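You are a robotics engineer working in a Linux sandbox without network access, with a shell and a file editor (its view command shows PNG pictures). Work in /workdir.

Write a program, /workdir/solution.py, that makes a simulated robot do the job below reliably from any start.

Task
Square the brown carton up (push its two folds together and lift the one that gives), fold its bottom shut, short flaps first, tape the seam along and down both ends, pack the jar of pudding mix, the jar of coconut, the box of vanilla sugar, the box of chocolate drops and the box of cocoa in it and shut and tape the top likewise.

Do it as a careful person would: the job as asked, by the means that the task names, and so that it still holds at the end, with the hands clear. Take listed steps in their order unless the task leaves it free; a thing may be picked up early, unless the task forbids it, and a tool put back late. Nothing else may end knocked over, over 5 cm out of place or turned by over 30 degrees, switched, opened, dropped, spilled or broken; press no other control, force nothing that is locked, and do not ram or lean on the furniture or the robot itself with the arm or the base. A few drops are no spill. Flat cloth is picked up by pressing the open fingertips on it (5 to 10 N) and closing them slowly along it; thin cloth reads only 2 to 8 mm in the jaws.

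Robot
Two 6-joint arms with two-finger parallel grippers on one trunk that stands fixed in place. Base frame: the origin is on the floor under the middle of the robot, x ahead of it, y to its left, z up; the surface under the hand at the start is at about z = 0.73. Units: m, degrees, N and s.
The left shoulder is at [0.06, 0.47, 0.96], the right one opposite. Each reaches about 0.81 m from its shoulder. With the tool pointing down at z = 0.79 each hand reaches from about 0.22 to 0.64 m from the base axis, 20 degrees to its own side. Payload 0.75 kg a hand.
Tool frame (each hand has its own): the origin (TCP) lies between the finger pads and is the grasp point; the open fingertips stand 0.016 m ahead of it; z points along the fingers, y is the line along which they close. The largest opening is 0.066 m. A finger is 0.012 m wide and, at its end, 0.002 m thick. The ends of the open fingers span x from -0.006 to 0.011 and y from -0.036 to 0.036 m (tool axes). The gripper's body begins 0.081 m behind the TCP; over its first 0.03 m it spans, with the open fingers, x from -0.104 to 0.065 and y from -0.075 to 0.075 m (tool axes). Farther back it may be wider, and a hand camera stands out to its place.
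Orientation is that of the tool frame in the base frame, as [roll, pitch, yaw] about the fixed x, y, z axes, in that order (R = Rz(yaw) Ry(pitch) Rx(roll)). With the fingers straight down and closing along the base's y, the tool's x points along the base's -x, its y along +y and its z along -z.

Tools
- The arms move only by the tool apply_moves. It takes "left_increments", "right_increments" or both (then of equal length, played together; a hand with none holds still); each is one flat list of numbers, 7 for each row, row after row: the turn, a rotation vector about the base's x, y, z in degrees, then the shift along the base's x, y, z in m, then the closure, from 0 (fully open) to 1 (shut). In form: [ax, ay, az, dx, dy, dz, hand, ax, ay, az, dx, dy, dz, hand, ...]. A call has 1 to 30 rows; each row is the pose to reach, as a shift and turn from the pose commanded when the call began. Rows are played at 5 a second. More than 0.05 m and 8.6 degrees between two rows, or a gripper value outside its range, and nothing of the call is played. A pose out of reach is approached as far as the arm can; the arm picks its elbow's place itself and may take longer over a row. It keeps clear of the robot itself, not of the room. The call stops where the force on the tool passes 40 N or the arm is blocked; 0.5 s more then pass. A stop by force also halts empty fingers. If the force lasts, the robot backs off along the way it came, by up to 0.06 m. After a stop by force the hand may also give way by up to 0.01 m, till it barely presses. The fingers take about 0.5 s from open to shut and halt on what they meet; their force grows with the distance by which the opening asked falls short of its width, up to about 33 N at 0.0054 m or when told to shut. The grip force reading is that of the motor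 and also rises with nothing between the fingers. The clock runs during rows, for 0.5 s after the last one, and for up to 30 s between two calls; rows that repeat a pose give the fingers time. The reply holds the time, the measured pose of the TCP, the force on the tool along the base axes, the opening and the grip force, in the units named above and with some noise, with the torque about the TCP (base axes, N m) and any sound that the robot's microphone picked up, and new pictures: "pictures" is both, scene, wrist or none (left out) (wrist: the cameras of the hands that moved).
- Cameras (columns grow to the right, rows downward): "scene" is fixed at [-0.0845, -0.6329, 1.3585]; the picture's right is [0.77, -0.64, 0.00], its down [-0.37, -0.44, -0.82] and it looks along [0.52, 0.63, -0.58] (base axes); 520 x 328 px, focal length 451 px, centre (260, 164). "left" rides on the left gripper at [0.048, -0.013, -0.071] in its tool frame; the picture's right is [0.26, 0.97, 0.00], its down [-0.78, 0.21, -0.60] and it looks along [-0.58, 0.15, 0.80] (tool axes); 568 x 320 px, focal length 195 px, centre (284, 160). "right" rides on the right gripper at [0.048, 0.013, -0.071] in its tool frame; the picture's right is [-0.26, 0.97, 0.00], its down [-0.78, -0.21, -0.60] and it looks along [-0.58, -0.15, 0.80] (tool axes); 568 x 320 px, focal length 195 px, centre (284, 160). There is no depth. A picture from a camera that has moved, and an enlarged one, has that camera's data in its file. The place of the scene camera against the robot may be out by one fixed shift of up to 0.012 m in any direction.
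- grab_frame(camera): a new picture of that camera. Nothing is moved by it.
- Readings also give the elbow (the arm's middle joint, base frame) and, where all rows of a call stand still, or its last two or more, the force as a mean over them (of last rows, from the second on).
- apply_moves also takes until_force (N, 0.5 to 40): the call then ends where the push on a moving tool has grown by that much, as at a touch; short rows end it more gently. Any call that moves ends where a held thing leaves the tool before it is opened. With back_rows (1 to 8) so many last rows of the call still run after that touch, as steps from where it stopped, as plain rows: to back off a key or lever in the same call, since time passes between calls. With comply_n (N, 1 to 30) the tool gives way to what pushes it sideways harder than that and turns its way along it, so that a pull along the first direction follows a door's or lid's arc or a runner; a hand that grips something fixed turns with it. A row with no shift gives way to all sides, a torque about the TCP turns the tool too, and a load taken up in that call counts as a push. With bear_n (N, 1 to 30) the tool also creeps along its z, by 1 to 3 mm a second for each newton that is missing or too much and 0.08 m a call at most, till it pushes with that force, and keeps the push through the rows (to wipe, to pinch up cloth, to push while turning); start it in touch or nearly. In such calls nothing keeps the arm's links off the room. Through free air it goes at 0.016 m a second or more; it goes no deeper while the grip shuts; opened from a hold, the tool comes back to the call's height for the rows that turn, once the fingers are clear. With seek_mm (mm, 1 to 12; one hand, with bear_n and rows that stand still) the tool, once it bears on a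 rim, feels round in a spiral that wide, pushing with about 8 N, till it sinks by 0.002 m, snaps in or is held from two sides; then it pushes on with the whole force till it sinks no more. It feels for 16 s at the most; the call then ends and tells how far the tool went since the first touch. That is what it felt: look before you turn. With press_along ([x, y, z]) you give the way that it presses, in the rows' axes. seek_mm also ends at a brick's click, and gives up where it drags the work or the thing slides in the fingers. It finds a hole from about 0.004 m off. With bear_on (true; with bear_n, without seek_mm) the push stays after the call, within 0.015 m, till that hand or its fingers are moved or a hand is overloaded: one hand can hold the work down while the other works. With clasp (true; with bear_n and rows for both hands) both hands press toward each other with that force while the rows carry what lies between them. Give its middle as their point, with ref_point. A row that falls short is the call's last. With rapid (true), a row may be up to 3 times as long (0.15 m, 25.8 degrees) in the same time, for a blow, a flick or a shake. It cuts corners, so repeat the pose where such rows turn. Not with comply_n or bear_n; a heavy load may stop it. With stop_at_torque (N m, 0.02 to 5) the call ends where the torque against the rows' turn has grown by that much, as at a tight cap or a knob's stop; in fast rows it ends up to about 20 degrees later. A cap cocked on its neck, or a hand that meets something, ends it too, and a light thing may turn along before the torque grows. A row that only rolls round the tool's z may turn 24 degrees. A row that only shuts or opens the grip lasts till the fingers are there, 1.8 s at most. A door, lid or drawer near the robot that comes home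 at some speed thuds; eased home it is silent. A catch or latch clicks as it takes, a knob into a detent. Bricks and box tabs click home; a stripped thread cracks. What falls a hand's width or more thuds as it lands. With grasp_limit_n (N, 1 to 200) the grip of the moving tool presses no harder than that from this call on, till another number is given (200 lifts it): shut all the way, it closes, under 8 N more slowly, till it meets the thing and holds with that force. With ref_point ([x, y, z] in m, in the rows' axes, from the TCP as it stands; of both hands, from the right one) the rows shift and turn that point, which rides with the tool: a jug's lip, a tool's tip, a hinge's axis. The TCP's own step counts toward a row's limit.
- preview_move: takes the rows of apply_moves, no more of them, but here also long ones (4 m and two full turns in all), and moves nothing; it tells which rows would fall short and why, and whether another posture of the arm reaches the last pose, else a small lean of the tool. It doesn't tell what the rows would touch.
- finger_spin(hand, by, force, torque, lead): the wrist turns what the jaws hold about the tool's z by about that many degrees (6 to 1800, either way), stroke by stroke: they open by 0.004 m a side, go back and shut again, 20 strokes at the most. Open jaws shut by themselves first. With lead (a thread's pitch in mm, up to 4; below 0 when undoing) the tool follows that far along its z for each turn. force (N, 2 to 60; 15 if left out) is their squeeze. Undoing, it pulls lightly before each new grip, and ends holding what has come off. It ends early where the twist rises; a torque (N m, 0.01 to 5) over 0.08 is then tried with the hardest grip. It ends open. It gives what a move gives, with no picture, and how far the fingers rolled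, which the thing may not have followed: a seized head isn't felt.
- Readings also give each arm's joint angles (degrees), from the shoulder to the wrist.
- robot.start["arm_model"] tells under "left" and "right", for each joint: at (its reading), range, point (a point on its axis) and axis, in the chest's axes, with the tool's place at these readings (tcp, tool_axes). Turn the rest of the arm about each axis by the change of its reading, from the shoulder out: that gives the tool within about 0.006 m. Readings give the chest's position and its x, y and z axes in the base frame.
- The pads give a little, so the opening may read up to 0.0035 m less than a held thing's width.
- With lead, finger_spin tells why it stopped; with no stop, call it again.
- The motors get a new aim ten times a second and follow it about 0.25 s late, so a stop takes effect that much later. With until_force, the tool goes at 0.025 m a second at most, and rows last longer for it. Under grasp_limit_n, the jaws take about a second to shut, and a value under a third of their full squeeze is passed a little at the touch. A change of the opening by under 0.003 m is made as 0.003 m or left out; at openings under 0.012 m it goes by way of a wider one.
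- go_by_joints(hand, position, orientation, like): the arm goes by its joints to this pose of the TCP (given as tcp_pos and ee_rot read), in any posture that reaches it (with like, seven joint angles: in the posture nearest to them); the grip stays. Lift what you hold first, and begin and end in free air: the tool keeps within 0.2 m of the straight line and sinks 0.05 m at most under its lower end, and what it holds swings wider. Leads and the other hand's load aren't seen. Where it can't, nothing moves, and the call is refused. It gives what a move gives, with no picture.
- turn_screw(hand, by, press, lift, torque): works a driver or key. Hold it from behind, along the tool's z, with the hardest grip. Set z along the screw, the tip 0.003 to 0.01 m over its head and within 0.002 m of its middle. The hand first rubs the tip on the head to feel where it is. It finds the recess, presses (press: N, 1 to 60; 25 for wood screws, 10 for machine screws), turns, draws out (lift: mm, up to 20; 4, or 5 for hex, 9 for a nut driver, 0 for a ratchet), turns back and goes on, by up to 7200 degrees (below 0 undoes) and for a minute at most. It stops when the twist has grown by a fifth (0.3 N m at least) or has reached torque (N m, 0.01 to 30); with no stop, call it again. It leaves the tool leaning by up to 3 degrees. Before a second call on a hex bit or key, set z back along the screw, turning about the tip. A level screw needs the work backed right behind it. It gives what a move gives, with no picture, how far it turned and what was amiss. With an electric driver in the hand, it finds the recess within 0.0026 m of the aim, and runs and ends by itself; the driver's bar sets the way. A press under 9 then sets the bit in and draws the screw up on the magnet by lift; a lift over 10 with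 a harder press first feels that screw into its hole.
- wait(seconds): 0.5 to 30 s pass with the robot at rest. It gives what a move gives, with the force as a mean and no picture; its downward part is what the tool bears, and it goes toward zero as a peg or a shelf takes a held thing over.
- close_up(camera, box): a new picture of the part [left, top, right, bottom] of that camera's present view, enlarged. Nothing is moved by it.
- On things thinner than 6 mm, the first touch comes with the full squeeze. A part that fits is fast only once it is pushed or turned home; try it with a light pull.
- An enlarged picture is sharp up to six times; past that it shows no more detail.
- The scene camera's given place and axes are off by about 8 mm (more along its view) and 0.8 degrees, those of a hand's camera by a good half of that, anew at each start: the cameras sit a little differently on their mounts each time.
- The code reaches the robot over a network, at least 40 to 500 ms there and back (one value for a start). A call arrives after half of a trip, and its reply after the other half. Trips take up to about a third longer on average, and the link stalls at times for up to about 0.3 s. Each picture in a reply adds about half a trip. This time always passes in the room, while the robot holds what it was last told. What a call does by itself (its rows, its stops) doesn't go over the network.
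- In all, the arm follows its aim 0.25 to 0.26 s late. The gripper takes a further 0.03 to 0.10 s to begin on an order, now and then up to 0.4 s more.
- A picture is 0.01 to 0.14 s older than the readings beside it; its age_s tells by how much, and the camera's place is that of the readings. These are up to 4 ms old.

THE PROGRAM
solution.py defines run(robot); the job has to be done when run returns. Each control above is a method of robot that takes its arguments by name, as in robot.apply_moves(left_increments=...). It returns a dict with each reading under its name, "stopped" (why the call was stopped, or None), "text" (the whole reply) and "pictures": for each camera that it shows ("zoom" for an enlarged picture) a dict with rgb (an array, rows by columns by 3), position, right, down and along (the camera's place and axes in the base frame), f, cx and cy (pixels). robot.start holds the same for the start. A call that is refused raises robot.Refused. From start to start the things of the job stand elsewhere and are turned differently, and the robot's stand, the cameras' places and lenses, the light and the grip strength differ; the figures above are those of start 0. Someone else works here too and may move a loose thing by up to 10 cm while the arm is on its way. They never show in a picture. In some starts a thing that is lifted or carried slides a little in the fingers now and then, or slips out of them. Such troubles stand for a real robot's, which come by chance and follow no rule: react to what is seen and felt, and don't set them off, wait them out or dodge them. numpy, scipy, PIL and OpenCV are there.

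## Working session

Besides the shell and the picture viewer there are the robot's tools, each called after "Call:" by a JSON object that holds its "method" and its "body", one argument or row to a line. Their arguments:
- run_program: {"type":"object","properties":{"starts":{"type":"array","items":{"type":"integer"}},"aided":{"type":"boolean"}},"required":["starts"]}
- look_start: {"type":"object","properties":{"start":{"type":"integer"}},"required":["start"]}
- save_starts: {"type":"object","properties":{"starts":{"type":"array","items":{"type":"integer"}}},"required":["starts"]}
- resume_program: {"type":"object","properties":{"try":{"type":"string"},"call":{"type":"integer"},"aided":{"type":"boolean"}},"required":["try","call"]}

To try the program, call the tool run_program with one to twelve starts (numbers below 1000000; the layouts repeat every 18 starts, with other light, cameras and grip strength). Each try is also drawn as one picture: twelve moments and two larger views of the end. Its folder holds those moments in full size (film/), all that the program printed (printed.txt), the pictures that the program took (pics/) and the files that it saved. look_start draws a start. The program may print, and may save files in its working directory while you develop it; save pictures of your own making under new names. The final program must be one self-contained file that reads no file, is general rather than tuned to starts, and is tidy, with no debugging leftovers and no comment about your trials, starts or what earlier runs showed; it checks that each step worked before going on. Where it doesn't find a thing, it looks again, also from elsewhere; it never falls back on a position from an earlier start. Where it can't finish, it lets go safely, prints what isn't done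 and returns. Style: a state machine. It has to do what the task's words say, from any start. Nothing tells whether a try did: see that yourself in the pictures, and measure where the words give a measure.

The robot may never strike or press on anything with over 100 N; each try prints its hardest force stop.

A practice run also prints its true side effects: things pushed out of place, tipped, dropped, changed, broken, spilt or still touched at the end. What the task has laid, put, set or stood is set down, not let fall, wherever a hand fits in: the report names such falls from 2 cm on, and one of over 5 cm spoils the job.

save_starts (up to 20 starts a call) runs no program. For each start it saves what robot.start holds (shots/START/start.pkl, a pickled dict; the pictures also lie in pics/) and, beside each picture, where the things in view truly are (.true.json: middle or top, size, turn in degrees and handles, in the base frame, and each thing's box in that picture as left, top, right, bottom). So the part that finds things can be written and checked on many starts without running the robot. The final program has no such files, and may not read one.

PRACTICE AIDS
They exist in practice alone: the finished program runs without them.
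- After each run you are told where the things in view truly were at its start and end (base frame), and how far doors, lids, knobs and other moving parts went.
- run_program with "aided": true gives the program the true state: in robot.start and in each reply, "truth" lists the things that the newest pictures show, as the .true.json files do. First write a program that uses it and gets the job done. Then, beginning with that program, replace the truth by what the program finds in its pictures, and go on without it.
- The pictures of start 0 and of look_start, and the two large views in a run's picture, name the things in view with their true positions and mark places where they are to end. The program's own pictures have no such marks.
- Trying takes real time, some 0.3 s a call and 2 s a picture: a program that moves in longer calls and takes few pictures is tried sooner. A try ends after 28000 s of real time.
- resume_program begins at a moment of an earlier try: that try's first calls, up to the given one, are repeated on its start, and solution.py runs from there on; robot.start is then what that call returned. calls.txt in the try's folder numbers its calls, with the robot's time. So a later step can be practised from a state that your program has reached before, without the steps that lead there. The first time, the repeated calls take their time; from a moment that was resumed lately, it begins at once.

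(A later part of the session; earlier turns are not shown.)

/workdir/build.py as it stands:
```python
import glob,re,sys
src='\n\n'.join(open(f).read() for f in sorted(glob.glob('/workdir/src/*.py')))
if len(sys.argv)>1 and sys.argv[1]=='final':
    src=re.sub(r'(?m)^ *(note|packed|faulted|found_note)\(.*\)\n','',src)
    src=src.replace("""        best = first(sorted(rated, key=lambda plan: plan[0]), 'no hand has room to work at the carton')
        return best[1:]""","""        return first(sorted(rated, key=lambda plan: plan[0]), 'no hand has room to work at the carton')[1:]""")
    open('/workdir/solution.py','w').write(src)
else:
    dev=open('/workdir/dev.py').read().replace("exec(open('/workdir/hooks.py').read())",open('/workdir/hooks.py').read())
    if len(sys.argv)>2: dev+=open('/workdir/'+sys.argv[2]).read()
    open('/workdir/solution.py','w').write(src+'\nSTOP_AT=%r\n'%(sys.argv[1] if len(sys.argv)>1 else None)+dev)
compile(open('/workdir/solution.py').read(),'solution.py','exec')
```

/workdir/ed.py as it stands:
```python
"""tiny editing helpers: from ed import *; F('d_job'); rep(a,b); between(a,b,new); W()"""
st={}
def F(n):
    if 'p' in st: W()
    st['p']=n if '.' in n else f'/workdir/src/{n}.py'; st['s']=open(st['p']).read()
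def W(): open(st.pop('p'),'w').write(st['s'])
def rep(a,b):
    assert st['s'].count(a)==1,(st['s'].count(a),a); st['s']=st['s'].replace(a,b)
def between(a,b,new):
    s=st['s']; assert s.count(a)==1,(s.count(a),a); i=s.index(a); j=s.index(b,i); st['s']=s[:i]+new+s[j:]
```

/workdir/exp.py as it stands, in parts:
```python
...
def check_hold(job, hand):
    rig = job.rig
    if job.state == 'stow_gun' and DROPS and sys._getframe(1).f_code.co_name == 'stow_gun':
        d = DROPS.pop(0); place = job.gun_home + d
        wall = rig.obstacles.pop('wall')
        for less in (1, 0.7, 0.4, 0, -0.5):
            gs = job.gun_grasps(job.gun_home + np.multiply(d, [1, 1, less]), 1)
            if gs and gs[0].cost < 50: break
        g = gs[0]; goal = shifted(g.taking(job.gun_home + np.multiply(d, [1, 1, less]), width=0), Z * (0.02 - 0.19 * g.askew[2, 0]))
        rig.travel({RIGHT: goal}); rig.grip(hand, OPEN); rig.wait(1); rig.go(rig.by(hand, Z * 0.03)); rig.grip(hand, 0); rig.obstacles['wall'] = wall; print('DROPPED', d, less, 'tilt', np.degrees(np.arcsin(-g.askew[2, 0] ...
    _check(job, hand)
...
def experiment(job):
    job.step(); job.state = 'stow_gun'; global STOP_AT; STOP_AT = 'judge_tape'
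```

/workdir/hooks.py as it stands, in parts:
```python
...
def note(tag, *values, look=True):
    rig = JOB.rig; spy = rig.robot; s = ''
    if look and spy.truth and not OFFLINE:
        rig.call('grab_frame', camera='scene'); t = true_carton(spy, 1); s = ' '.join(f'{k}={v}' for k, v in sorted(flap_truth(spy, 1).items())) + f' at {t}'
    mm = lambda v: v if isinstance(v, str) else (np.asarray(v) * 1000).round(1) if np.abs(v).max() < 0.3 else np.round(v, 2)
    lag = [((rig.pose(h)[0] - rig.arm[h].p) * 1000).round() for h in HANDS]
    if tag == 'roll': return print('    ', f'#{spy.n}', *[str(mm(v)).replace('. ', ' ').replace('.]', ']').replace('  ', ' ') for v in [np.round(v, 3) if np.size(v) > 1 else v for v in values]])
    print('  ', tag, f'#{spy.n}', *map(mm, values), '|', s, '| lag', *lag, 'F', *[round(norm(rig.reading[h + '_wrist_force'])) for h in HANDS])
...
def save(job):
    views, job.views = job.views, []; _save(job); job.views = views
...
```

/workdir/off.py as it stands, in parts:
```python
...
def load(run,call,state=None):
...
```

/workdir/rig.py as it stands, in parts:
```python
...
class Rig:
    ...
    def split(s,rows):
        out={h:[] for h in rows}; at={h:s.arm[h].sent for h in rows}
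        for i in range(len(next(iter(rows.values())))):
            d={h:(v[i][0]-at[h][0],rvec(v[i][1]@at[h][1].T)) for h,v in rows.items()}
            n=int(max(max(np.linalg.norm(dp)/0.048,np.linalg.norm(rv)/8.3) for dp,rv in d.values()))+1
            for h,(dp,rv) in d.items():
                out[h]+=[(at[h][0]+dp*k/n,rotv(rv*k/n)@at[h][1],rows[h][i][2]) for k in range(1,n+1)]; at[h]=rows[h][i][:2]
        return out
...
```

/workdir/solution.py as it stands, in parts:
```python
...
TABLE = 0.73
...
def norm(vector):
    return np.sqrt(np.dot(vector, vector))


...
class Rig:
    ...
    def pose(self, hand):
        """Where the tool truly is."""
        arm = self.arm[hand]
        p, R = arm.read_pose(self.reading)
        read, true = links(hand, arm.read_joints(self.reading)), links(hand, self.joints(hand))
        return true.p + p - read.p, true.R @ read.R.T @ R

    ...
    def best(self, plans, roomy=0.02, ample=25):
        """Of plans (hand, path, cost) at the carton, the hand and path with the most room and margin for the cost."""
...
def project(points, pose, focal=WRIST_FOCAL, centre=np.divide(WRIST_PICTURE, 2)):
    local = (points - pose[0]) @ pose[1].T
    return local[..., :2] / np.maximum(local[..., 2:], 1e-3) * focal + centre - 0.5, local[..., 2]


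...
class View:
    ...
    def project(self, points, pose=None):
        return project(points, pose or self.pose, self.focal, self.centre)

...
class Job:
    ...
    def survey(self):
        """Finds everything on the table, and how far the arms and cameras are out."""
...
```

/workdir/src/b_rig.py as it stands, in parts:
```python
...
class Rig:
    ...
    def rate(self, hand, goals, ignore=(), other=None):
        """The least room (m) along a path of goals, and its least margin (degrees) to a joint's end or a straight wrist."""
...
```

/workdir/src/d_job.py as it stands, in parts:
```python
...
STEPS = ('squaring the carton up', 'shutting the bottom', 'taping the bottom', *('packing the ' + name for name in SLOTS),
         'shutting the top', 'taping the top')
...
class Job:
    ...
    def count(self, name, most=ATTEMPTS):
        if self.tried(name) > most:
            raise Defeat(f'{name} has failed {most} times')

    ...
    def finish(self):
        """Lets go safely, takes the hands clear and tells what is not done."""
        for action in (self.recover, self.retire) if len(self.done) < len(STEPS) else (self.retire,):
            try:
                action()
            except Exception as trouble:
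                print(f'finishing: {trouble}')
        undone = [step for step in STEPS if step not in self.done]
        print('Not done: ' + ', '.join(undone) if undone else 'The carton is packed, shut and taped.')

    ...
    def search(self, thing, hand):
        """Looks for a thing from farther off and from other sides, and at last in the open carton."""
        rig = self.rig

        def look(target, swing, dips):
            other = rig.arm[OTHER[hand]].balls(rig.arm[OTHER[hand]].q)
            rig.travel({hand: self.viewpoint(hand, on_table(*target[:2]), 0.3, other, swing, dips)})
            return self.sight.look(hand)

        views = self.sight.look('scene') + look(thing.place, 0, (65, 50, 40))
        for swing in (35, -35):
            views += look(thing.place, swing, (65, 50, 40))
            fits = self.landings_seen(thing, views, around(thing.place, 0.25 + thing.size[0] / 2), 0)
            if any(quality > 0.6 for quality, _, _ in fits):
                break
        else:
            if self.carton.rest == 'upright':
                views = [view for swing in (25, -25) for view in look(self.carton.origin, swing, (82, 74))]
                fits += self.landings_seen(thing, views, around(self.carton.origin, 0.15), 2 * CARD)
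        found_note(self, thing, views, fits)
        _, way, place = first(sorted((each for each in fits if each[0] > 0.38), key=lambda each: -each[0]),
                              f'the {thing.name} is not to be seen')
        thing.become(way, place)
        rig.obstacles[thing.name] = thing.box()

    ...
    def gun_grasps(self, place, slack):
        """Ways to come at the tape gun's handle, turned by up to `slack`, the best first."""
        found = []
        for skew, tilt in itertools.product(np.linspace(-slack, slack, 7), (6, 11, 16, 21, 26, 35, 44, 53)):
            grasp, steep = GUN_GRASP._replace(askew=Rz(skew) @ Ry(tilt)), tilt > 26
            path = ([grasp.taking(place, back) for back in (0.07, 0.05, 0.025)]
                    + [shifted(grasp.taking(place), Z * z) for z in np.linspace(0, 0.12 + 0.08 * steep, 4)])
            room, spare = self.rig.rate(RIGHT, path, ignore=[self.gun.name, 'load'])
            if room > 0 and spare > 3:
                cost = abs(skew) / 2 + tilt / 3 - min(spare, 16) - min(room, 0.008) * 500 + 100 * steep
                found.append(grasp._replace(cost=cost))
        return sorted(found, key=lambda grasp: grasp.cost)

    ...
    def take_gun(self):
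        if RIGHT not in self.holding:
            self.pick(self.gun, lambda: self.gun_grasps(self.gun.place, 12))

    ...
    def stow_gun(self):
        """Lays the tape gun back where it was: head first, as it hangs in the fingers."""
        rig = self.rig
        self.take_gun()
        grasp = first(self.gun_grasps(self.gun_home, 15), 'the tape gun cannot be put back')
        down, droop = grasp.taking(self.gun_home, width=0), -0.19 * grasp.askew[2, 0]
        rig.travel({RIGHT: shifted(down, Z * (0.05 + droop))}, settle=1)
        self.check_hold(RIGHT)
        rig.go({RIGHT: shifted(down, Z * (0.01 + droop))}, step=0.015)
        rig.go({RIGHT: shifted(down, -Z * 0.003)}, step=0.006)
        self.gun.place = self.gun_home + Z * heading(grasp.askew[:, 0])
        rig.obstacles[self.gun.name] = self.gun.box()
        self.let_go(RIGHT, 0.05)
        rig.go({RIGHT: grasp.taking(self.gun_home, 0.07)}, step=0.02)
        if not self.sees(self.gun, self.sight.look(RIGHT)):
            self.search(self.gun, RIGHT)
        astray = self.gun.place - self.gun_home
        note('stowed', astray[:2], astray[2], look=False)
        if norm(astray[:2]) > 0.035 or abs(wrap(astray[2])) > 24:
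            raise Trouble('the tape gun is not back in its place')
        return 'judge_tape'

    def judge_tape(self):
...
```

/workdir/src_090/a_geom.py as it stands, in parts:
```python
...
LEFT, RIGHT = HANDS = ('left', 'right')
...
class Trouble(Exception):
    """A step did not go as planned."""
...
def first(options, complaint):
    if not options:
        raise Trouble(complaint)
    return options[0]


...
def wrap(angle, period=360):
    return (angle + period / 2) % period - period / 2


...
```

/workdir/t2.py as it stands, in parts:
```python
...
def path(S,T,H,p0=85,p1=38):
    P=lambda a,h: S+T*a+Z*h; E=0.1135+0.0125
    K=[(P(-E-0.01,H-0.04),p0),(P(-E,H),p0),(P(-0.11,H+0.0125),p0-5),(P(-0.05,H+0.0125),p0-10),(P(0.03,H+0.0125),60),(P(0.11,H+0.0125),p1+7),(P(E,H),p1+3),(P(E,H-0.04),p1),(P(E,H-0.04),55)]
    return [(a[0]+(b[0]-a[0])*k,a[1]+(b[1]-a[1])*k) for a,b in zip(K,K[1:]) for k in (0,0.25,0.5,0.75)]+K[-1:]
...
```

Call:
{"method": "run_program", "body": {
  "starts": [1,10],
  "aided": true
}}

```text
start 1: the program ran to its end; ended at 168 s after 106 calls; force stops 0; side effects: none; picture: runs/094_start1/film.png
truly, at the start (base frame, m): jar of pudding mix middle [0.57, 0.091, 0.763], turned -45.0 degrees; brown carton inside top [0.305, -0.232, 0.808], turned -76.0 degrees; jar of coconut middle [0.331, 0.013, 0.763], turned 103.0 degrees; box of vanilla sugar middle [0.553, -0.076, 0.748], turned 114.0 degrees; box of chocolate drops middle [0.441, 0.024, 0.749], turned -95.0 degrees; box of cocoa middle [0.309, 0.091, 0.761], turned -104.0 degrees; brown carton back wall middle [0.385, -0.367, 0.741], turned to 178.0 degrees (shut 90.0, open 0.0); brown carton back top flap middle [0.471, -0.345, 0.741], turned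 to 0.0 degrees (shut 90.0, open 0.0); brown carton left wall middle [0.339, -0.187, 0.738], turned to 2.0 degrees (shut 90.0, open 0.0); brown carton back bottom flap middle [0.299, -0.389, 0.741], turned to 0.0 degrees (shut 90.0, open 0.0); brown carton front top flap middle [0.434, -0.199, 0.732], turned to 0.0 degrees (shut 90.0, open 0.0); brown carton left top flap middle [0.421, -0.166, 0.738], turned to 0.0 degrees (shut 90.0, open 0.0); brown carton front bottom flap middle [0.262, -0.243, 0.732], turned to 0.0 degrees (shut 90.0, open 0.0); brown carton left bottom flap middle [0.257, -0.208, 0.738], turned to 0.0 degrees (shut 90.0, open 0.0); carton leaflet middle [0.728, -0.344, 0.863], turned -97.0 degrees
truly, at the end (base frame, m): jar of pudding mix middle [0.57, 0.091, 0.763], turned -45.0 degrees; brown carton inside top [0.305, -0.232, 0.808], turned -76.0 degrees; jar of coconut middle [0.331, 0.013, 0.763], turned 103.0 degrees; box of vanilla sugar middle [0.553, -0.076, 0.748], turned 114.0 degrees; box of chocolate drops middle [0.441, 0.024, 0.749], turned -95.0 degrees; box of cocoa middle [0.309, 0.091, 0.761], turned -104.0 degrees; brown carton back bottom flap middle [0.299, -0.389, 0.741], turned to 0.0 degrees (shut 90.0, open 0.0); brown carton back wall middle [0.385, -0.367, 0.741], turned to 178.0 degrees (shut 90.0, open 0.0); brown carton back top flap middle [0.471, -0.345, 0.741], turned to 0.0 degrees (shut 90.0, open 0.0); brown carton front bottom flap middle [0.262, -0.243, 0.732], turned to 0.0 degrees (shut 90.0, open 0.0); brown carton left bottom flap middle [0.257, -0.208, 0.738], turned to 0.0 degrees (shut 90.0, open 0.0); red tape gun middle [0.402, -0.704, 0.759], turned 37.0 degrees; brown carton left wall middle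 [0.339, -0.187, 0.738], turned to 2.0 degrees (shut 90.0, open 0.0); brown carton front top flap middle [0.434, -0.199, 0.732], turned to 0.0 degrees (shut 90.0, open 0.0); brown carton left top flap middle [0.421, -0.166, 0.738], turned to 0.0 degrees (shut 90.0, open 0.0); carton leaflet middle [0.728, -0.344, 0.863], turned -97.0 degrees
truly, parts that move: brown carton back wall turns from 90 (shut) to 0 (open) degrees: 178 at the start, 178 to 178 on the way, 178 at the end; brown carton back top flap turns from 90 (shut) to 0 (open) degrees: 0 at the start, 0 to 0 on the way, 0 at the end; brown carton left wall turns from 90 (shut) to 0 (open) degrees: 2 at the start, 2 to 2 on the way, 2 at the end; brown carton back bottom flap turns from 90 (shut) to 0 (open) degrees: 0 at the start, 0 to 0 on the way, 0 at the end; brown carton front top flap turns from 90 (shut) to 0 (open) degrees: 0 at the start, 0 to 0 on the way, 0 at the end; brown carton left top flap turns from 90 (shut) to 0 (open) degrees: 0 at the start, 0 to 0 on the way, 0 at the end; brown carton front bottom flap turns from 90 (shut) to 0 (open) degrees: 0 at the start, 0 to 0 on the way, 0 at the end; brown carton left bottom flap turns from 90 (shut) to 0 (open) degrees: 0 at the start, 0 to 0 on the way, 0 at the end

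start 10: the program ran to its end; ended at 163 s after 94 calls; force stops 0; side effects: none; picture: runs/094_start10/film.png
truly, at the start (base frame, m): brown carton middle [0.32, -0.133, 0.732], turned -74.0 degrees; jar of pudding mix middle [0.298, 0.097, 0.763], turned -29.0 degrees; brown carton inside top [0.277, -0.145, 0.808], turned -74.0 degrees; jar of coconut middle [0.477, 0.241, 0.763], turned 162.0 degrees; box of vanilla sugar middle [0.518, 0.142, 0.748], turned 174.0 degrees; box of chocolate drops middle [0.368, 0.21, 0.749], turned 81.0 degrees; box of cocoa middle [0.458, 0.059, 0.761], turned 12.0 degrees; brown carton left wall middle [0.31, -0.1, 0.738], turned to 2.0 degrees (shut 90.0, open 0.0); brown carton left top flap middle [0.392, -0.077, 0.738], turned to 0.0 degrees (shut 90.0, open 0.0); brown carton left bottom flap middle [0.228, -0.122, 0.738], turned to 0.0 degrees (shut 90.0, open 0.0); brown carton front top flap middle [0.405, -0.11, 0.732], turned to 0.0 degrees (shut 90.0, open 0.0); brown carton front bottom flap middle [0.234, -0.157, 0.732], turned to 0.0 degrees (shut 90.0, open 0.0); brown carton back wall middle [0.36, -0.278, 0.741], turned to 178.0 degrees (shut 90.0, open 0.0); brown carton back top flap middle [0.445, -0.254, 0.741], turned to 0.0 degrees (shut 90.0, open 0.0); brown carton back bottom flap middle [0.274, -0.302, 0.741], turned to 0.0 degrees (shut 90.0, open 0.0); red tape gun middle [0.426, -0.463, 0.759], turned 10.0 degrees
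truly, at the end (base frame, m): jar of pudding mix middle [0.298, 0.097, 0.763], turned -29.0 degrees; brown carton inside top [0.277, -0.145, 0.808], turned -74.0 degrees; jar of coconut middle [0.477, 0.241, 0.763], turned 162.0 degrees; box of vanilla sugar middle [0.518, 0.142, 0.748], turned 174.0 degrees; box of chocolate drops middle [0.368, 0.21, 0.749], turned 81.0 degrees; box of cocoa middle [0.458, 0.059, 0.761], turned 12.0 degrees; red tape gun middle [0.42, -0.527, 0.759], turned 51.0 degrees; brown carton back bottom flap middle [0.274, -0.302, 0.741], turned to 0.0 degrees (shut 90.0, open 0.0); brown carton back wall middle [0.36, -0.278, 0.741], turned to 178.0 degrees (shut 90.0, open 0.0); brown carton back top flap middle [0.445, -0.254, 0.741], turned to 0.0 degrees (shut 90.0, open 0.0); brown carton front bottom flap middle [0.234, -0.157, 0.732], turned to 0.0 degrees (shut 90.0, open 0.0); brown carton left bottom flap middle [0.228, -0.122, 0.738], turned to 0.0 degrees (shut 90.0, open 0.0); brown carton left wall middle [0.31, -0.1, 0.738], turned to 2.0 degrees (shut 90.0, open 0.0); brown carton front top flap middle [0.405, -0.11, 0.732], turned to 0.0 degrees (shut 90.0, open 0.0); brown carton left top flap middle [0.392, -0.077, 0.738], turned to 0.0 degrees (shut 90.0, open 0.0)
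truly, parts that move: brown carton left wall turns from 90 (shut) to 0 (open) degrees: 2 at the start, 2 to 2 on the way, 2 at the end; brown carton left top flap turns from 90 (shut) to 0 (open) degrees: 0 at the start, 0 to 0 on the way, 0 at the end; brown carton left bottom flap turns from 90 (shut) to 0 (open) degrees: 0 at the start, 0 to 0 on the way, 0 at the end; brown carton front top flap turns from 90 (shut) to 0 (open) degrees: 0 at the start, 0 to 0 on the way, 0 at the end; brown carton front bottom flap turns from 90 (shut) to 0 (open) degrees: 0 at the start, 0 to 0 on the way, 0 at the end; brown carton back wall turns from 90 (shut) to 0 (open) degrees: 178 at the start, 178 to 178 on the way, 178 at the end; brown carton back top flap turns from 90 (shut) to 0 (open) degrees: 0 at the start, 0 to 0 on the way, 0 at the end; brown carton back bottom flap turns from 90 (shut) to 0 (open) degrees: 0 at the start, 0 to 0 on the way, 0 at the end
```

```bash
cd /workdir && for s in 1 10; do echo "--- $s"; sed -n 3,90p runs/094_start$s/log.txt | grep -v "^==\|grip" | cut -c1-150 | head -40; done
```

```text
--- 1
   sees #42 tape gun True q 0.66/6 moved [-2.  1. -1.] err [3. 2.] 0.4 tilt 0
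   STOP call 46 stopped in row 5 (right hand): the held thing left the tool; the commanded pose is now the measured one
stow_gun: stopped in row 5 (right hand): the held thing left the tool; the commanded pose is now the measured one
   finds #57 tape gun (310, 130, 55) 0.80 [ 0.409 -0.633] -1 | true None None None
   sees #61 tape gun True q 0.70/6 moved [-0.  0.  0.] err [4. 3.] 0.2 tilt 0
   picked tilt 6.0 [ 0.409 -0.632 -0.832]
   gun off (gun axes) [-5.1 -0.1  3. ] 3.0 3 model 4 7 fresh 0
DROPPED (-0.005, -0.045, 35) 1 tilt 6.0
stow_gun: the tape gun has slipped from the fingers
   finds #88 tape gun (310, 130, 55) 0.80 [ 0.407 -0.699] 38 | true None None None
stow_gun: the tape gun cannot be grasped
stow_gun: the tape gun cannot be grasped
stow_gun: the tape gun cannot be grasped
stow_gun: the tape gun cannot be grasped
Not done: squaring the carton up, shutting the bottom, taping the bottom, packing the jar of pudding mix, packing the jar of coconut, packing the box 
--- 10
   sees #41 tape gun True q 0.69/6 moved [-1.  1.  0.] err [6. 4.] 0.2 tilt 0
   picked tilt 16.0 [ 0.432 -0.459 10.22 ]
   gun off (gun axes) [-8.6 -0.8  0.9] 14.0 14 model 14 16 fresh 0
DROPPED (-0.005, -0.045, 35) 1 tilt 6.0
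stow_gun: the tape gun has slipped from the fingers
   finds #67 tape gun (310, 130, 55) 0.83 [ 0.425 -0.523] 52 | true None None None
stow_gun: the tape gun cannot be grasped
stow_gun: the tape gun cannot be grasped
stow_gun: the tape gun cannot be grasped
stow_gun: the tape gun cannot be grasped
stow_gun: the tape gun cannot be grasped
Not done: squaring the carton up, shutting the bottom, taping the bottom, packing the jar of pudding mix, packing the jar of coconut, packing the box 
```

```bash
cd /workdir && python - <<'EOF'
from PIL import Image, ImageDraw
import json,glob
ims=[]
for s in range(18):
    im=Image.open(glob.glob(f'shots/{s}/pics/*scene.png')[0]).convert('RGB').crop((200,0,520,328)).resize((256,262))
    ImageDraw.Draw(im).text((3,3),str(s),fill=(255,255,0)); ims.append(im)
M=Image.new('RGB',(256*6,262*3))
for i,im in enumerate(ims): M.paste(im,(i%6*256,i//6*262))
M.save('m.png')
EOF
for f in runs/089_start*/log.txt runs/082_start*/log.txt; do n=$(echo $f | sed 's/.*start\([0-9]*\).*/\1/'); python - $f $n <<'EOF'
import sys,pickle,os
sys.path.insert(0,'/workdir')
EOF
done; python - <<'EOF'
import json,glob
for s in range(18):
    for f in glob.glob(f'/workdir/shots/{s}/pics/*.true.json'):
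        d=json.load(open(f)); d=d if isinstance(d,list) else d.get('things',d)
        g=[t for t in d if 'gun' in t['name']]
        if g: print(s,g[0]['centre'][:2],g[0]['yaw'],end=' | '); break
EOF
```

```text
7 [0.558, -0.69] 13.0 | 8 [0.436, -0.532] -9.0 | 10 [0.426, -0.463] 10.0 | 12 [0.494, -0.615] 17.0 | 14 [0.404, -0.681] 10.0 | 
```

View /workdir/m.png

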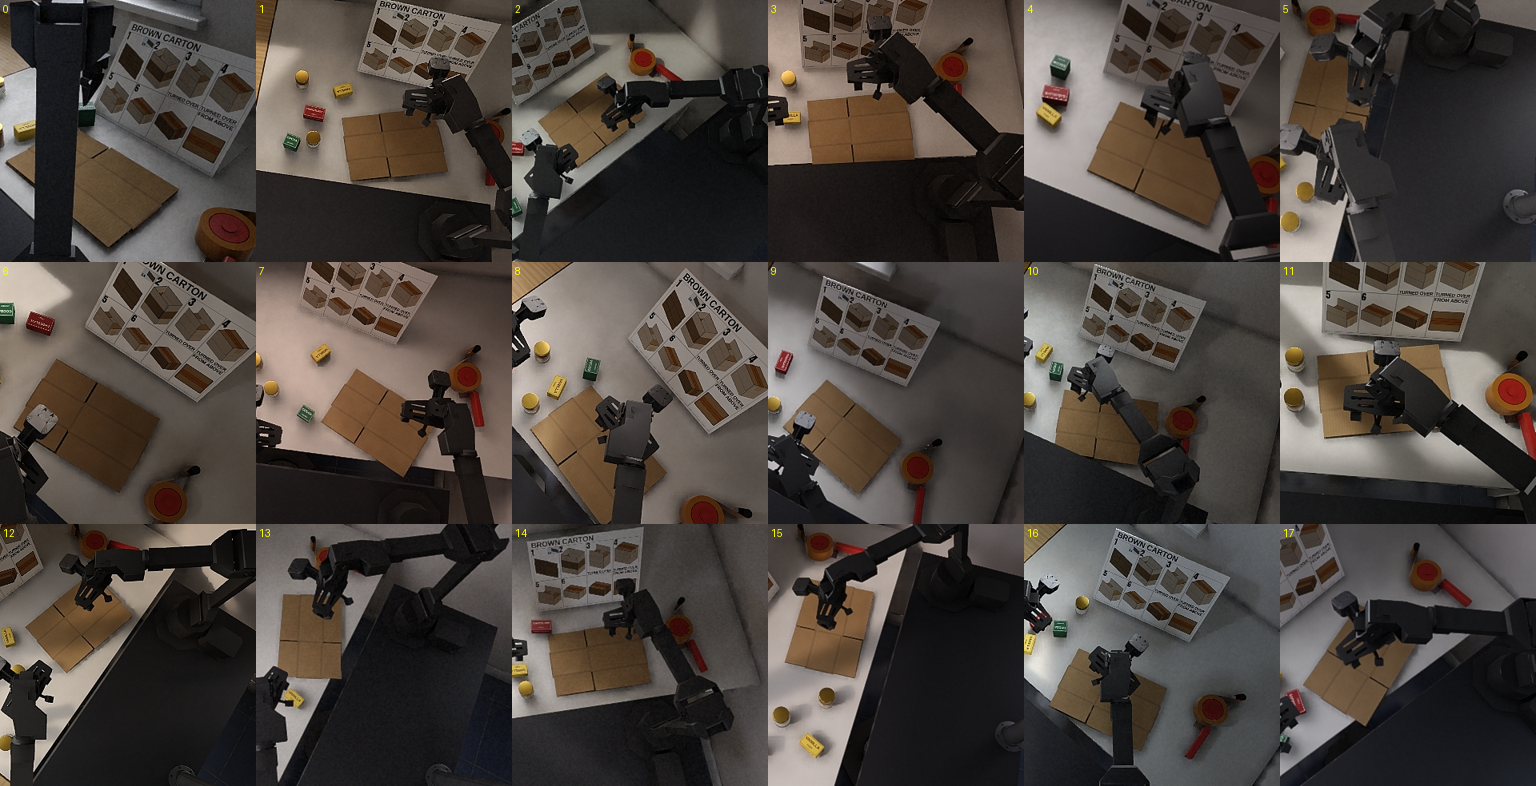

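```bash
cd /workdir && cat > t82.py <<'EOF'
from off import *
from solution import *
import glob
from PIL import Image, ImageDraw
seen={}; 
for r in sorted(glob.glob('runs/08[29]_start*')): seen[int(r.split('start')[1])%18]=r
M=Image.new('RGB',(6*240,3*300))
for s,r in sorted(seen.items()):
    views=pickle.load(open(r+'/survey.pkl','rb'))[0]
    ys,xs=np.meshgrid(np.linspace(-0.4,-1.2,240),np.linspace(1.0,0.0,300))
    P=np.dstack([xs,ys,np.full(xs.shape,TABLE)]); best=np.full(xs.shape,9.); img=np.zeros((*xs.shape,3),np.uint8)
    for v in views:
        if v.camera=='left': continue
        px,d=v.project(P); px=np.clip(px,-9,2000).astype(np.float32)
        ok=(cv2.remap(1-v.blind,px,None,cv2.INTER_NEAREST)>0)&(d>0.03); c=np.linalg.norm(P-v.pose[0],axis=2)/v.focal*195
        take=ok&(c<best); best[take]=c[take]; img[take]=cv2.remap(v.rgb,px,None,cv2.INTER_LINEAR)[take]
    g=cv2.createCLAHE(4,(3,3)).apply(cv2.cvtColor(img,cv2.COLOR_RGB2GRAY))
    im=Image.fromarray(g).convert('RGB'); dr=ImageDraw.Draw(im); dr.text((3,3),str(s),fill=(255,255,0))
    for y in (-0.6,-0.8,-1.0): u=(-0.4-y)/0.8*240; dr.line([u,280,u,300],fill=(255,0,0)); dr.line([u,0,u,20],fill=(255,0,0))
    M.paste(im,(s%6*240,s//6*300))
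M.save('m.png')
EOF
python t82.py 2>&1 | tail -3
```

```text
(no output)
```

View /workdir/m.png

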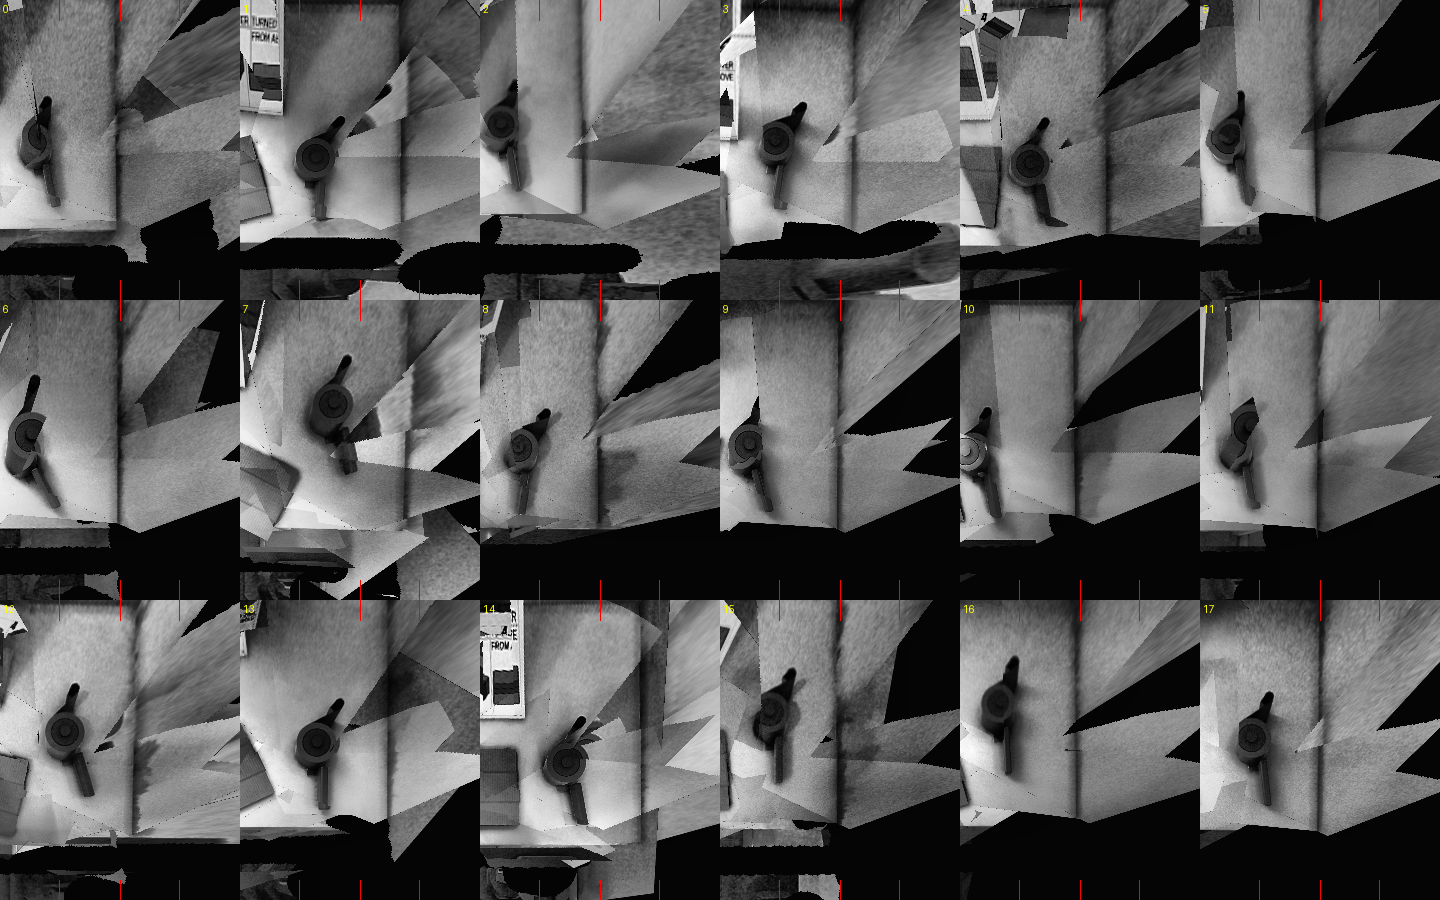

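```bash
cd /workdir && cat > e2.py <<'EOF'
from ed import *
F('d_job')
rep("""            room, spare = self.rig.rate(RIGHT, path, ignore=[self.gun.name, 'load'])
            if room > 0 and spare > 3:
                cost = abs(skew) / 2 + tilt / 3 - min(spare, 16) - min(room, 0.008) * 500 + 100 * steep
                found.append(grasp._replace(cost=cost))
""", """            room, spare = self.rig.rate(RIGHT, path, ignore=[self.gun.name, 'load', 'wall'])
            if room > 0 and spare > 3:
                near_wall = max(0, -self.rig.rate(RIGHT, path, ignore=[self.gun.name, 'load'])[0])
                cost = abs(skew) / 2 + tilt / 3 - min(spare, 16) - min(room, 0.008) * 500 + 100 * steep + near_wall * 5000
                found += [grasp._replace(cost=cost)] * int(near_wall < 0.06)
""")
rep("""        rig = self.rig
        self.take_gun()
        grasp = first(""", """        rig = self.rig
        if RIGHT not in self.holding and not (self.gun_astray() and self.gun_grasps(self.gun.place, 12)):
            return 'judge_tape'
        self.count('putting the tape gun back', 8)
        self.take_gun()
        grasp = first(""")
rep("""        astray = self.gun.place - self.gun_home
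        note('stowed', astray[:2], astray[2], look=False)
        if norm(astray[:2]) > 0.035 or abs(wrap(astray[2])) > 24:
            raise Trouble('the tape gun is not back in its place')
        return 'judge_tape'
""", """        note('stowed', (self.gun.place - self.gun_home)[:2], (self.gun.place - self.gun_home)[2], look=False)
        return 'stow_gun'

    def gun_astray(self):
        off = np.zeros(3) if self.gun_home is None else self.gun.place - self.gun_home
        return norm(off[:2]) > 0.035 or abs(wrap(off[2])) > 24
""")
rep("""        undone = [step for step in STEPS if step not in self.done]
""", """        undone = [step for step in STEPS if step not in self.done] + ['putting the tape gun back'] * int(self.gun_astray())
""")
W()
EOF
python e2.py && sed -i "s/job.step(); job.state = 'stow_gun';/job.step(); job.take_gun(); job.state = 'stow_gun';/; s/if gs and gs\[0\].cost < 50: break/if gs and gs[0].cost < 50: break/; s/wall = rig.obstacles.pop('wall')/wall = rig.obstacles['wall']; rig.obstacles['wall'] = wall._replace(centre=wall.centre - Y * 0.1)/" exp.py && python build.py None exp.py
```

```text
(no output)
```

Call:
{"method": "run_program", "body": {
  "starts": [19,10],
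  "aided": true
}}

```text
start 19: the program ran to its end; ended at 345 s after 182 calls; force stops 0; side effects: none; picture: runs/095_start19/film.png
truly, at the start (base frame, m): jar of pudding mix middle [0.57, 0.091, 0.763], turned -45.0 degrees; brown carton inside top [0.305, -0.232, 0.808], turned -76.0 degrees; jar of coconut middle [0.331, 0.013, 0.763], turned 103.0 degrees; box of vanilla sugar middle [0.553, -0.076, 0.748], turned 114.0 degrees; box of chocolate drops middle [0.441, 0.024, 0.749], turned -95.0 degrees; box of cocoa middle [0.309, 0.091, 0.761], turned -104.0 degrees; brown carton left wall middle [0.339, -0.187, 0.738], turned to 2.0 degrees (shut 90.0, open 0.0); brown carton front top flap middle [0.434, -0.199, 0.732], turned to 0.0 degrees (shut 90.0, open 0.0); brown carton back wall middle [0.385, -0.367, 0.741], turned to 178.0 degrees (shut 90.0, open 0.0); brown carton left top flap middle [0.421, -0.166, 0.738], turned to 0.0 degrees (shut 90.0, open 0.0); brown carton back top flap middle [0.471, -0.345, 0.741], turned to 0.0 degrees (shut 90.0, open 0.0); brown carton front bottom flap middle [0.262, -0.243, 0.732], turned to 0.0 degrees (shut 90.0, open 0.0); brown carton left bottom flap middle [0.257, -0.208, 0.738], turned to 0.0 degrees (shut 90.0, open 0.0); brown carton back bottom flap middle [0.299, -0.389, 0.741], turned to 0.0 degrees (shut 90.0, open 0.0); carton leaflet middle [0.728, -0.344, 0.863], turned -97.0 degrees
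truly, at the end (base frame, m): jar of pudding mix middle [0.57, 0.091, 0.763], turned -45.0 degrees; brown carton inside top [0.305, -0.232, 0.808], turned -76.0 degrees; jar of coconut middle [0.331, 0.013, 0.763], turned 103.0 degrees; box of vanilla sugar middle [0.553, -0.076, 0.748], turned 114.0 degrees; box of chocolate drops middle [0.441, 0.024, 0.749], turned -95.0 degrees; box of cocoa middle [0.309, 0.091, 0.761], turned -104.0 degrees; brown carton back bottom flap middle [0.299, -0.389, 0.741], turned to 0.0 degrees (shut 90.0, open 0.0); brown carton back wall middle [0.385, -0.367, 0.741], turned to 178.0 degrees (shut 90.0, open 0.0); brown carton back top flap middle [0.471, -0.345, 0.741], turned to 0.0 degrees (shut 90.0, open 0.0); brown carton front bottom flap middle [0.262, -0.243, 0.732], turned to 0.0 degrees (shut 90.0, open 0.0); red tape gun middle [0.446, -0.675, 0.759], turned 58.0 degrees; brown carton left bottom flap middle [0.257, -0.208, 0.738], turned to 0.0 degrees (shut 90.0, open 0.0); brown carton left wall middle [0.339, -0.187, 0.738], turned to 2.0 degrees (shut 90.0, open 0.0); brown carton front top flap middle [0.434, -0.199, 0.732], turned to 0.0 degrees (shut 90.0, open 0.0); brown carton left top flap middle [0.421, -0.166, 0.738], turned to 0.0 degrees (shut 90.0, open 0.0); carton leaflet middle [0.728, -0.344, 0.863], turned -97.0 degrees
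truly, parts that move: brown carton left wall turns from 90 (shut) to 0 (open) degrees: 2 at the start, 2 to 2 on the way, 2 at the end; brown carton front top flap turns from 90 (shut) to 0 (open) degrees: 0 at the start, 0 to 0 on the way, 0 at the end; brown carton back wall turns from 90 (shut) to 0 (open) degrees: 178 at the start, 178 to 178 on the way, 178 at the end; brown carton left top flap turns from 90 (shut) to 0 (open) degrees: 0 at the start, 0 to 0 on the way, 0 at the end; brown carton back top flap turns from 90 (shut) to 0 (open) degrees: 0 at the start, 0 to 0 on the way, 0 at the end; brown carton front bottom flap turns from 90 (shut) to 0 (open) degrees: 0 at the start, 0 to 0 on the way, 0 at the end; brown carton left bottom flap turns from 90 (shut) to 0 (open) degrees: 0 at the start, 0 to 0 on the way, 0 at the end; brown carton back bottom flap turns from 90 (shut) to 0 (open) degrees: 0 at the start, 0 to 0 on the way, 0 at the end

start 10: the program ran to its end; ended at 322 s after 170 calls; force stops 0; side effects: none; picture: runs/095_start10/film.png
truly, at the start (base frame, m): brown carton middle [0.32, -0.133, 0.732], turned -74.0 degrees; jar of pudding mix middle [0.298, 0.097, 0.763], turned -29.0 degrees; brown carton inside top [0.277, -0.145, 0.808], turned -74.0 degrees; jar of coconut middle [0.477, 0.241, 0.763], turned 162.0 degrees; box of vanilla sugar middle [0.518, 0.142, 0.748], turned 174.0 degrees; box of chocolate drops middle [0.368, 0.21, 0.749], turned 81.0 degrees; box of cocoa middle [0.458, 0.059, 0.761], turned 12.0 degrees; brown carton left wall middle [0.31, -0.1, 0.738], turned to 2.0 degrees (shut 90.0, open 0.0); brown carton left top flap middle [0.392, -0.077, 0.738], turned to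 0.0 degrees (shut 90.0, open 0.0); brown carton left bottom flap middle [0.228, -0.122, 0.738], turned to 0.0 degrees (shut 90.0, open 0.0); brown carton front top flap middle [0.405, -0.11, 0.732], turned to 0.0 degrees (shut 90.0, open 0.0); brown carton front bottom flap middle [0.234, -0.157, 0.732], turned to 0.0 degrees (shut 90.0, open 0.0); brown carton back wall middle [0.36, -0.278, 0.741], turned to 178.0 degrees (shut 90.0, open 0.0); brown carton back top flap middle [0.445, -0.254, 0.741], turned to 0.0 degrees (shut 90.0, open 0.0); brown carton back bottom flap middle [0.274, -0.302, 0.741], turned to 0.0 degrees (shut 90.0, open 0.0); red tape gun middle [0.426, -0.463, 0.759], turned 10.0 degrees
truly, at the end (base frame, m): jar of pudding mix middle [0.298, 0.097, 0.763], turned -29.0 degrees; brown carton inside top [0.278, -0.145, 0.808], turned -75.0 degrees; jar of coconut middle [0.477, 0.241, 0.763], turned 162.0 degrees; box of vanilla sugar middle [0.518, 0.142, 0.748], turned 174.0 degrees; box of chocolate drops middle [0.368, 0.21, 0.749], turned 81.0 degrees; box of cocoa middle [0.458, 0.059, 0.761], turned 12.0 degrees; red tape gun middle [0.429, -0.457, 0.759], turned 15.0 degrees; brown carton right bottom flap middle [0.287, -0.334, 0.734], turned to 0.0 degrees (shut 90.0, open 0.0); brown carton right wall middle [0.369, -0.312, 0.734], turned to 2.0 degrees (shut 90.0, open 0.0); brown carton back bottom flap middle [0.274, -0.301, 0.741], turned to 0.0 degrees (shut 90.0, open 0.0); brown carton back wall middle [0.36, -0.278, 0.741], turned to 178.0 degrees (shut 90.0, open 0.0); brown carton back top flap middle [0.446, -0.255, 0.741], turned to 0.0 degrees (shut 90.0, open 0.0); brown carton front bottom flap middle [0.235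, -0.156, 0.732], turned to 0.0 degrees (shut 90.0, open 0.0); brown carton left bottom flap middle [0.23, -0.121, 0.738], turned to 0.0 degrees (shut 90.0, open 0.0); brown carton front top flap middle [0.407, -0.11, 0.732], turned to -0.0 degrees (shut 90.0, open 0.0); brown carton left wall middle [0.312, -0.099, 0.738], turned to 2.0 degrees (shut 90.0, open 0.0)
truly, parts that move: brown carton left wall turns from 90 (shut) to 0 (open) degrees: 2 at the start, 2 to 2 on the way, 2 at the end; brown carton left top flap turns from 90 (shut) to 0 (open) degrees: 0 at the start, 0 to 0.1 on the way, 0.1 at the end; brown carton left bottom flap turns from 90 (shut) to 0 (open) degrees: 0 at the start, 0 to 0 on the way, 0 at the end; brown carton front top flap turns from 90 (shut) to 0 (open) degrees: 0 at the start, 0 to 0 on the way, -0 at the end; brown carton front bottom flap turns from 90 (shut) to 0 (open) degrees: 0 at the start, 0 to 0 on the way, 0 at the end; brown carton back wall turns from 90 (shut) to 0 (open) degrees: 178 at the start, 178 to 178 on the way, 178 at the end; brown carton back top flap turns from 90 (shut) to 0 (open) degrees: 0 at the start, 0 to 0 on the way, 0 at the end; brown carton back bottom flap turns from 90 (shut) to 0 (open) degrees: 0 at the start, 0 to 0 on the way, 0 at the end
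```

```bash
cd /workdir && for s in 19 10; do echo "--- $s"; sed -n 3,120p runs/095_start$s/log.txt | grep -v "^==\|grip\|sees.*True" | cut -c1-130 | head -40; done
```

```text
--- 19
   picked tilt 6.0 [ 0.412 -0.639 -4.771]
   gun off (gun axes) [-5.3  0.2  1. ] -1.0 4 model -1 7 fresh 0
DROPPED (-0.005, -0.045, 35) 1 tilt 6.0
stow_gun: the tape gun has slipped from the fingers
   finds #68 tape gun (310, 130, 55) 0.80 [ 0.412 -0.703] 37 | true None None None
   picked tilt 53.0 [ 0.411 -0.706 36.78 ]
   gun off (gun axes) [-24.7   4.3  26.3] 33.0 1 model 34 53 fresh 0
DROPPED (0.04, 0.0, -50) 1 tilt 11.0
stow_gun: the tape gun has slipped from the fingers
   finds #96 tape gun (310, 130, 55) 0.76 [ 0.436 -0.657] -44 | true None None None
   STOP call 103 stopped in row 6 (right hand): the held thing left the tool; the commanded pose is now the measured one
stow_gun: stopped in row 6 (right hand): the held thing left the tool; the commanded pose is now the measured one
   finds #112 tape gun (310, 130, 55) 0.79 [ 0.407 -0.656] -38 | true None None None
   picked tilt 6.0 [  0.406  -0.654 -38.087]
   gun off (gun axes) [-3.3 -1.   3.5] -42.0 2 model -42 7 fresh 0
stow_gun: the right arm finds no free way
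DROPPED (-0.04, 0.0, 0) 1 tilt 26.0
stow_gun: the tape gun has slipped from the fingers
   finds #149 tape gun (310, 130, 55) 0.86 [ 0.363 -0.661] 4 | true None None None
   picked tilt 6.0 [ 0.363 -0.661  3.396]
   gun off (gun axes) [-7.4  1.2  3.4] 4.0 1 model 4 7 fresh 0
DROPPED (0.02, -0.03, 60) 1 tilt 11.0
stow_gun: the tape gun has slipped from the fingers
   finds #180 tape gun (310, 130, 55) 0.73 [ 0.449 -0.669] 58 | true None None None
Not done: squaring the carton up, shutting the bottom, taping the bottom, packing the jar of pudding mix, packing the jar of cocon
--- 10
   picked tilt 16.0 [ 0.431 -0.46   9.889]
   gun off (gun axes) [-6.4 -0.6  2. ] 13.0 14 model 14 16 fresh 0
DROPPED (-0.005, -0.045, 35) 1 tilt 6.0
stow_gun: the tape gun has slipped from the fingers
   finds #69 tape gun (310, 130, 55) 0.82 [ 0.432 -0.526] 52 | true None None None
   picked tilt 53.0 [ 0.433 -0.526 51.624]
   gun off (gun axes) [-2.4  2.2 -0.3] 40.0 51 model 40 54 fresh 0
DROPPED (0.04, 0.0, -50) 1 tilt 11.0
stow_gun: the tape gun has slipped from the fingers
   finds #96 tape gun (310, 130, 55) 0.71 [ 0.45  -0.486] -34 | true None None None
   picked tilt 11.0 [  0.448  -0.485 -34.105]
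   gun off (gun axes) [-5.5 -5.1  2.1] -34.0 11 model -34 12 fresh 0
DROPPED (-0.04, 0.0, 0) 1 tilt 26.0
stow_gun: the tape gun has slipped from the fingers
   finds #123 tape gun (310, 130, 55) 0.71 [ 0.366 -0.472] 12 | true None None None
   picked tilt 44.0 [ 0.367 -0.47  12.808]
   gun off (gun axes) [-6.1 -0.8  0.2] 13.0 43 model 13 45 fresh 0
DROPPED (0.02, -0.03, 60) 1 tilt 21.0
stow_gun: the tape gun has slipped from the fingers
   finds #152 tape gun (310, 130, 55) 0.82 [ 0.464 -0.512] 80 | true None None None
   picked tilt 53.0 [ 0.465 -0.513 80.232]
   gun off (gun axes) [-6.5  5.1  8.1] 69.0 36 model 69 53 fresh 0
   stowed #168 [2.9 5.8] 5.08 |  | lag [-1.  0. -2.] [ 2. -0.  1.] F 0 12
```

```bash
cd /workdir && cp exp.py exp_gun.py && python build.py final && python t75.py; grep -n "note(\|truth\|pickle\|open(" solution.py | head; wc -l solution.py; cp solution.py final_096.py
```

```text
unused []
score {'colour'}
undefined set()
2236 solution.py
```

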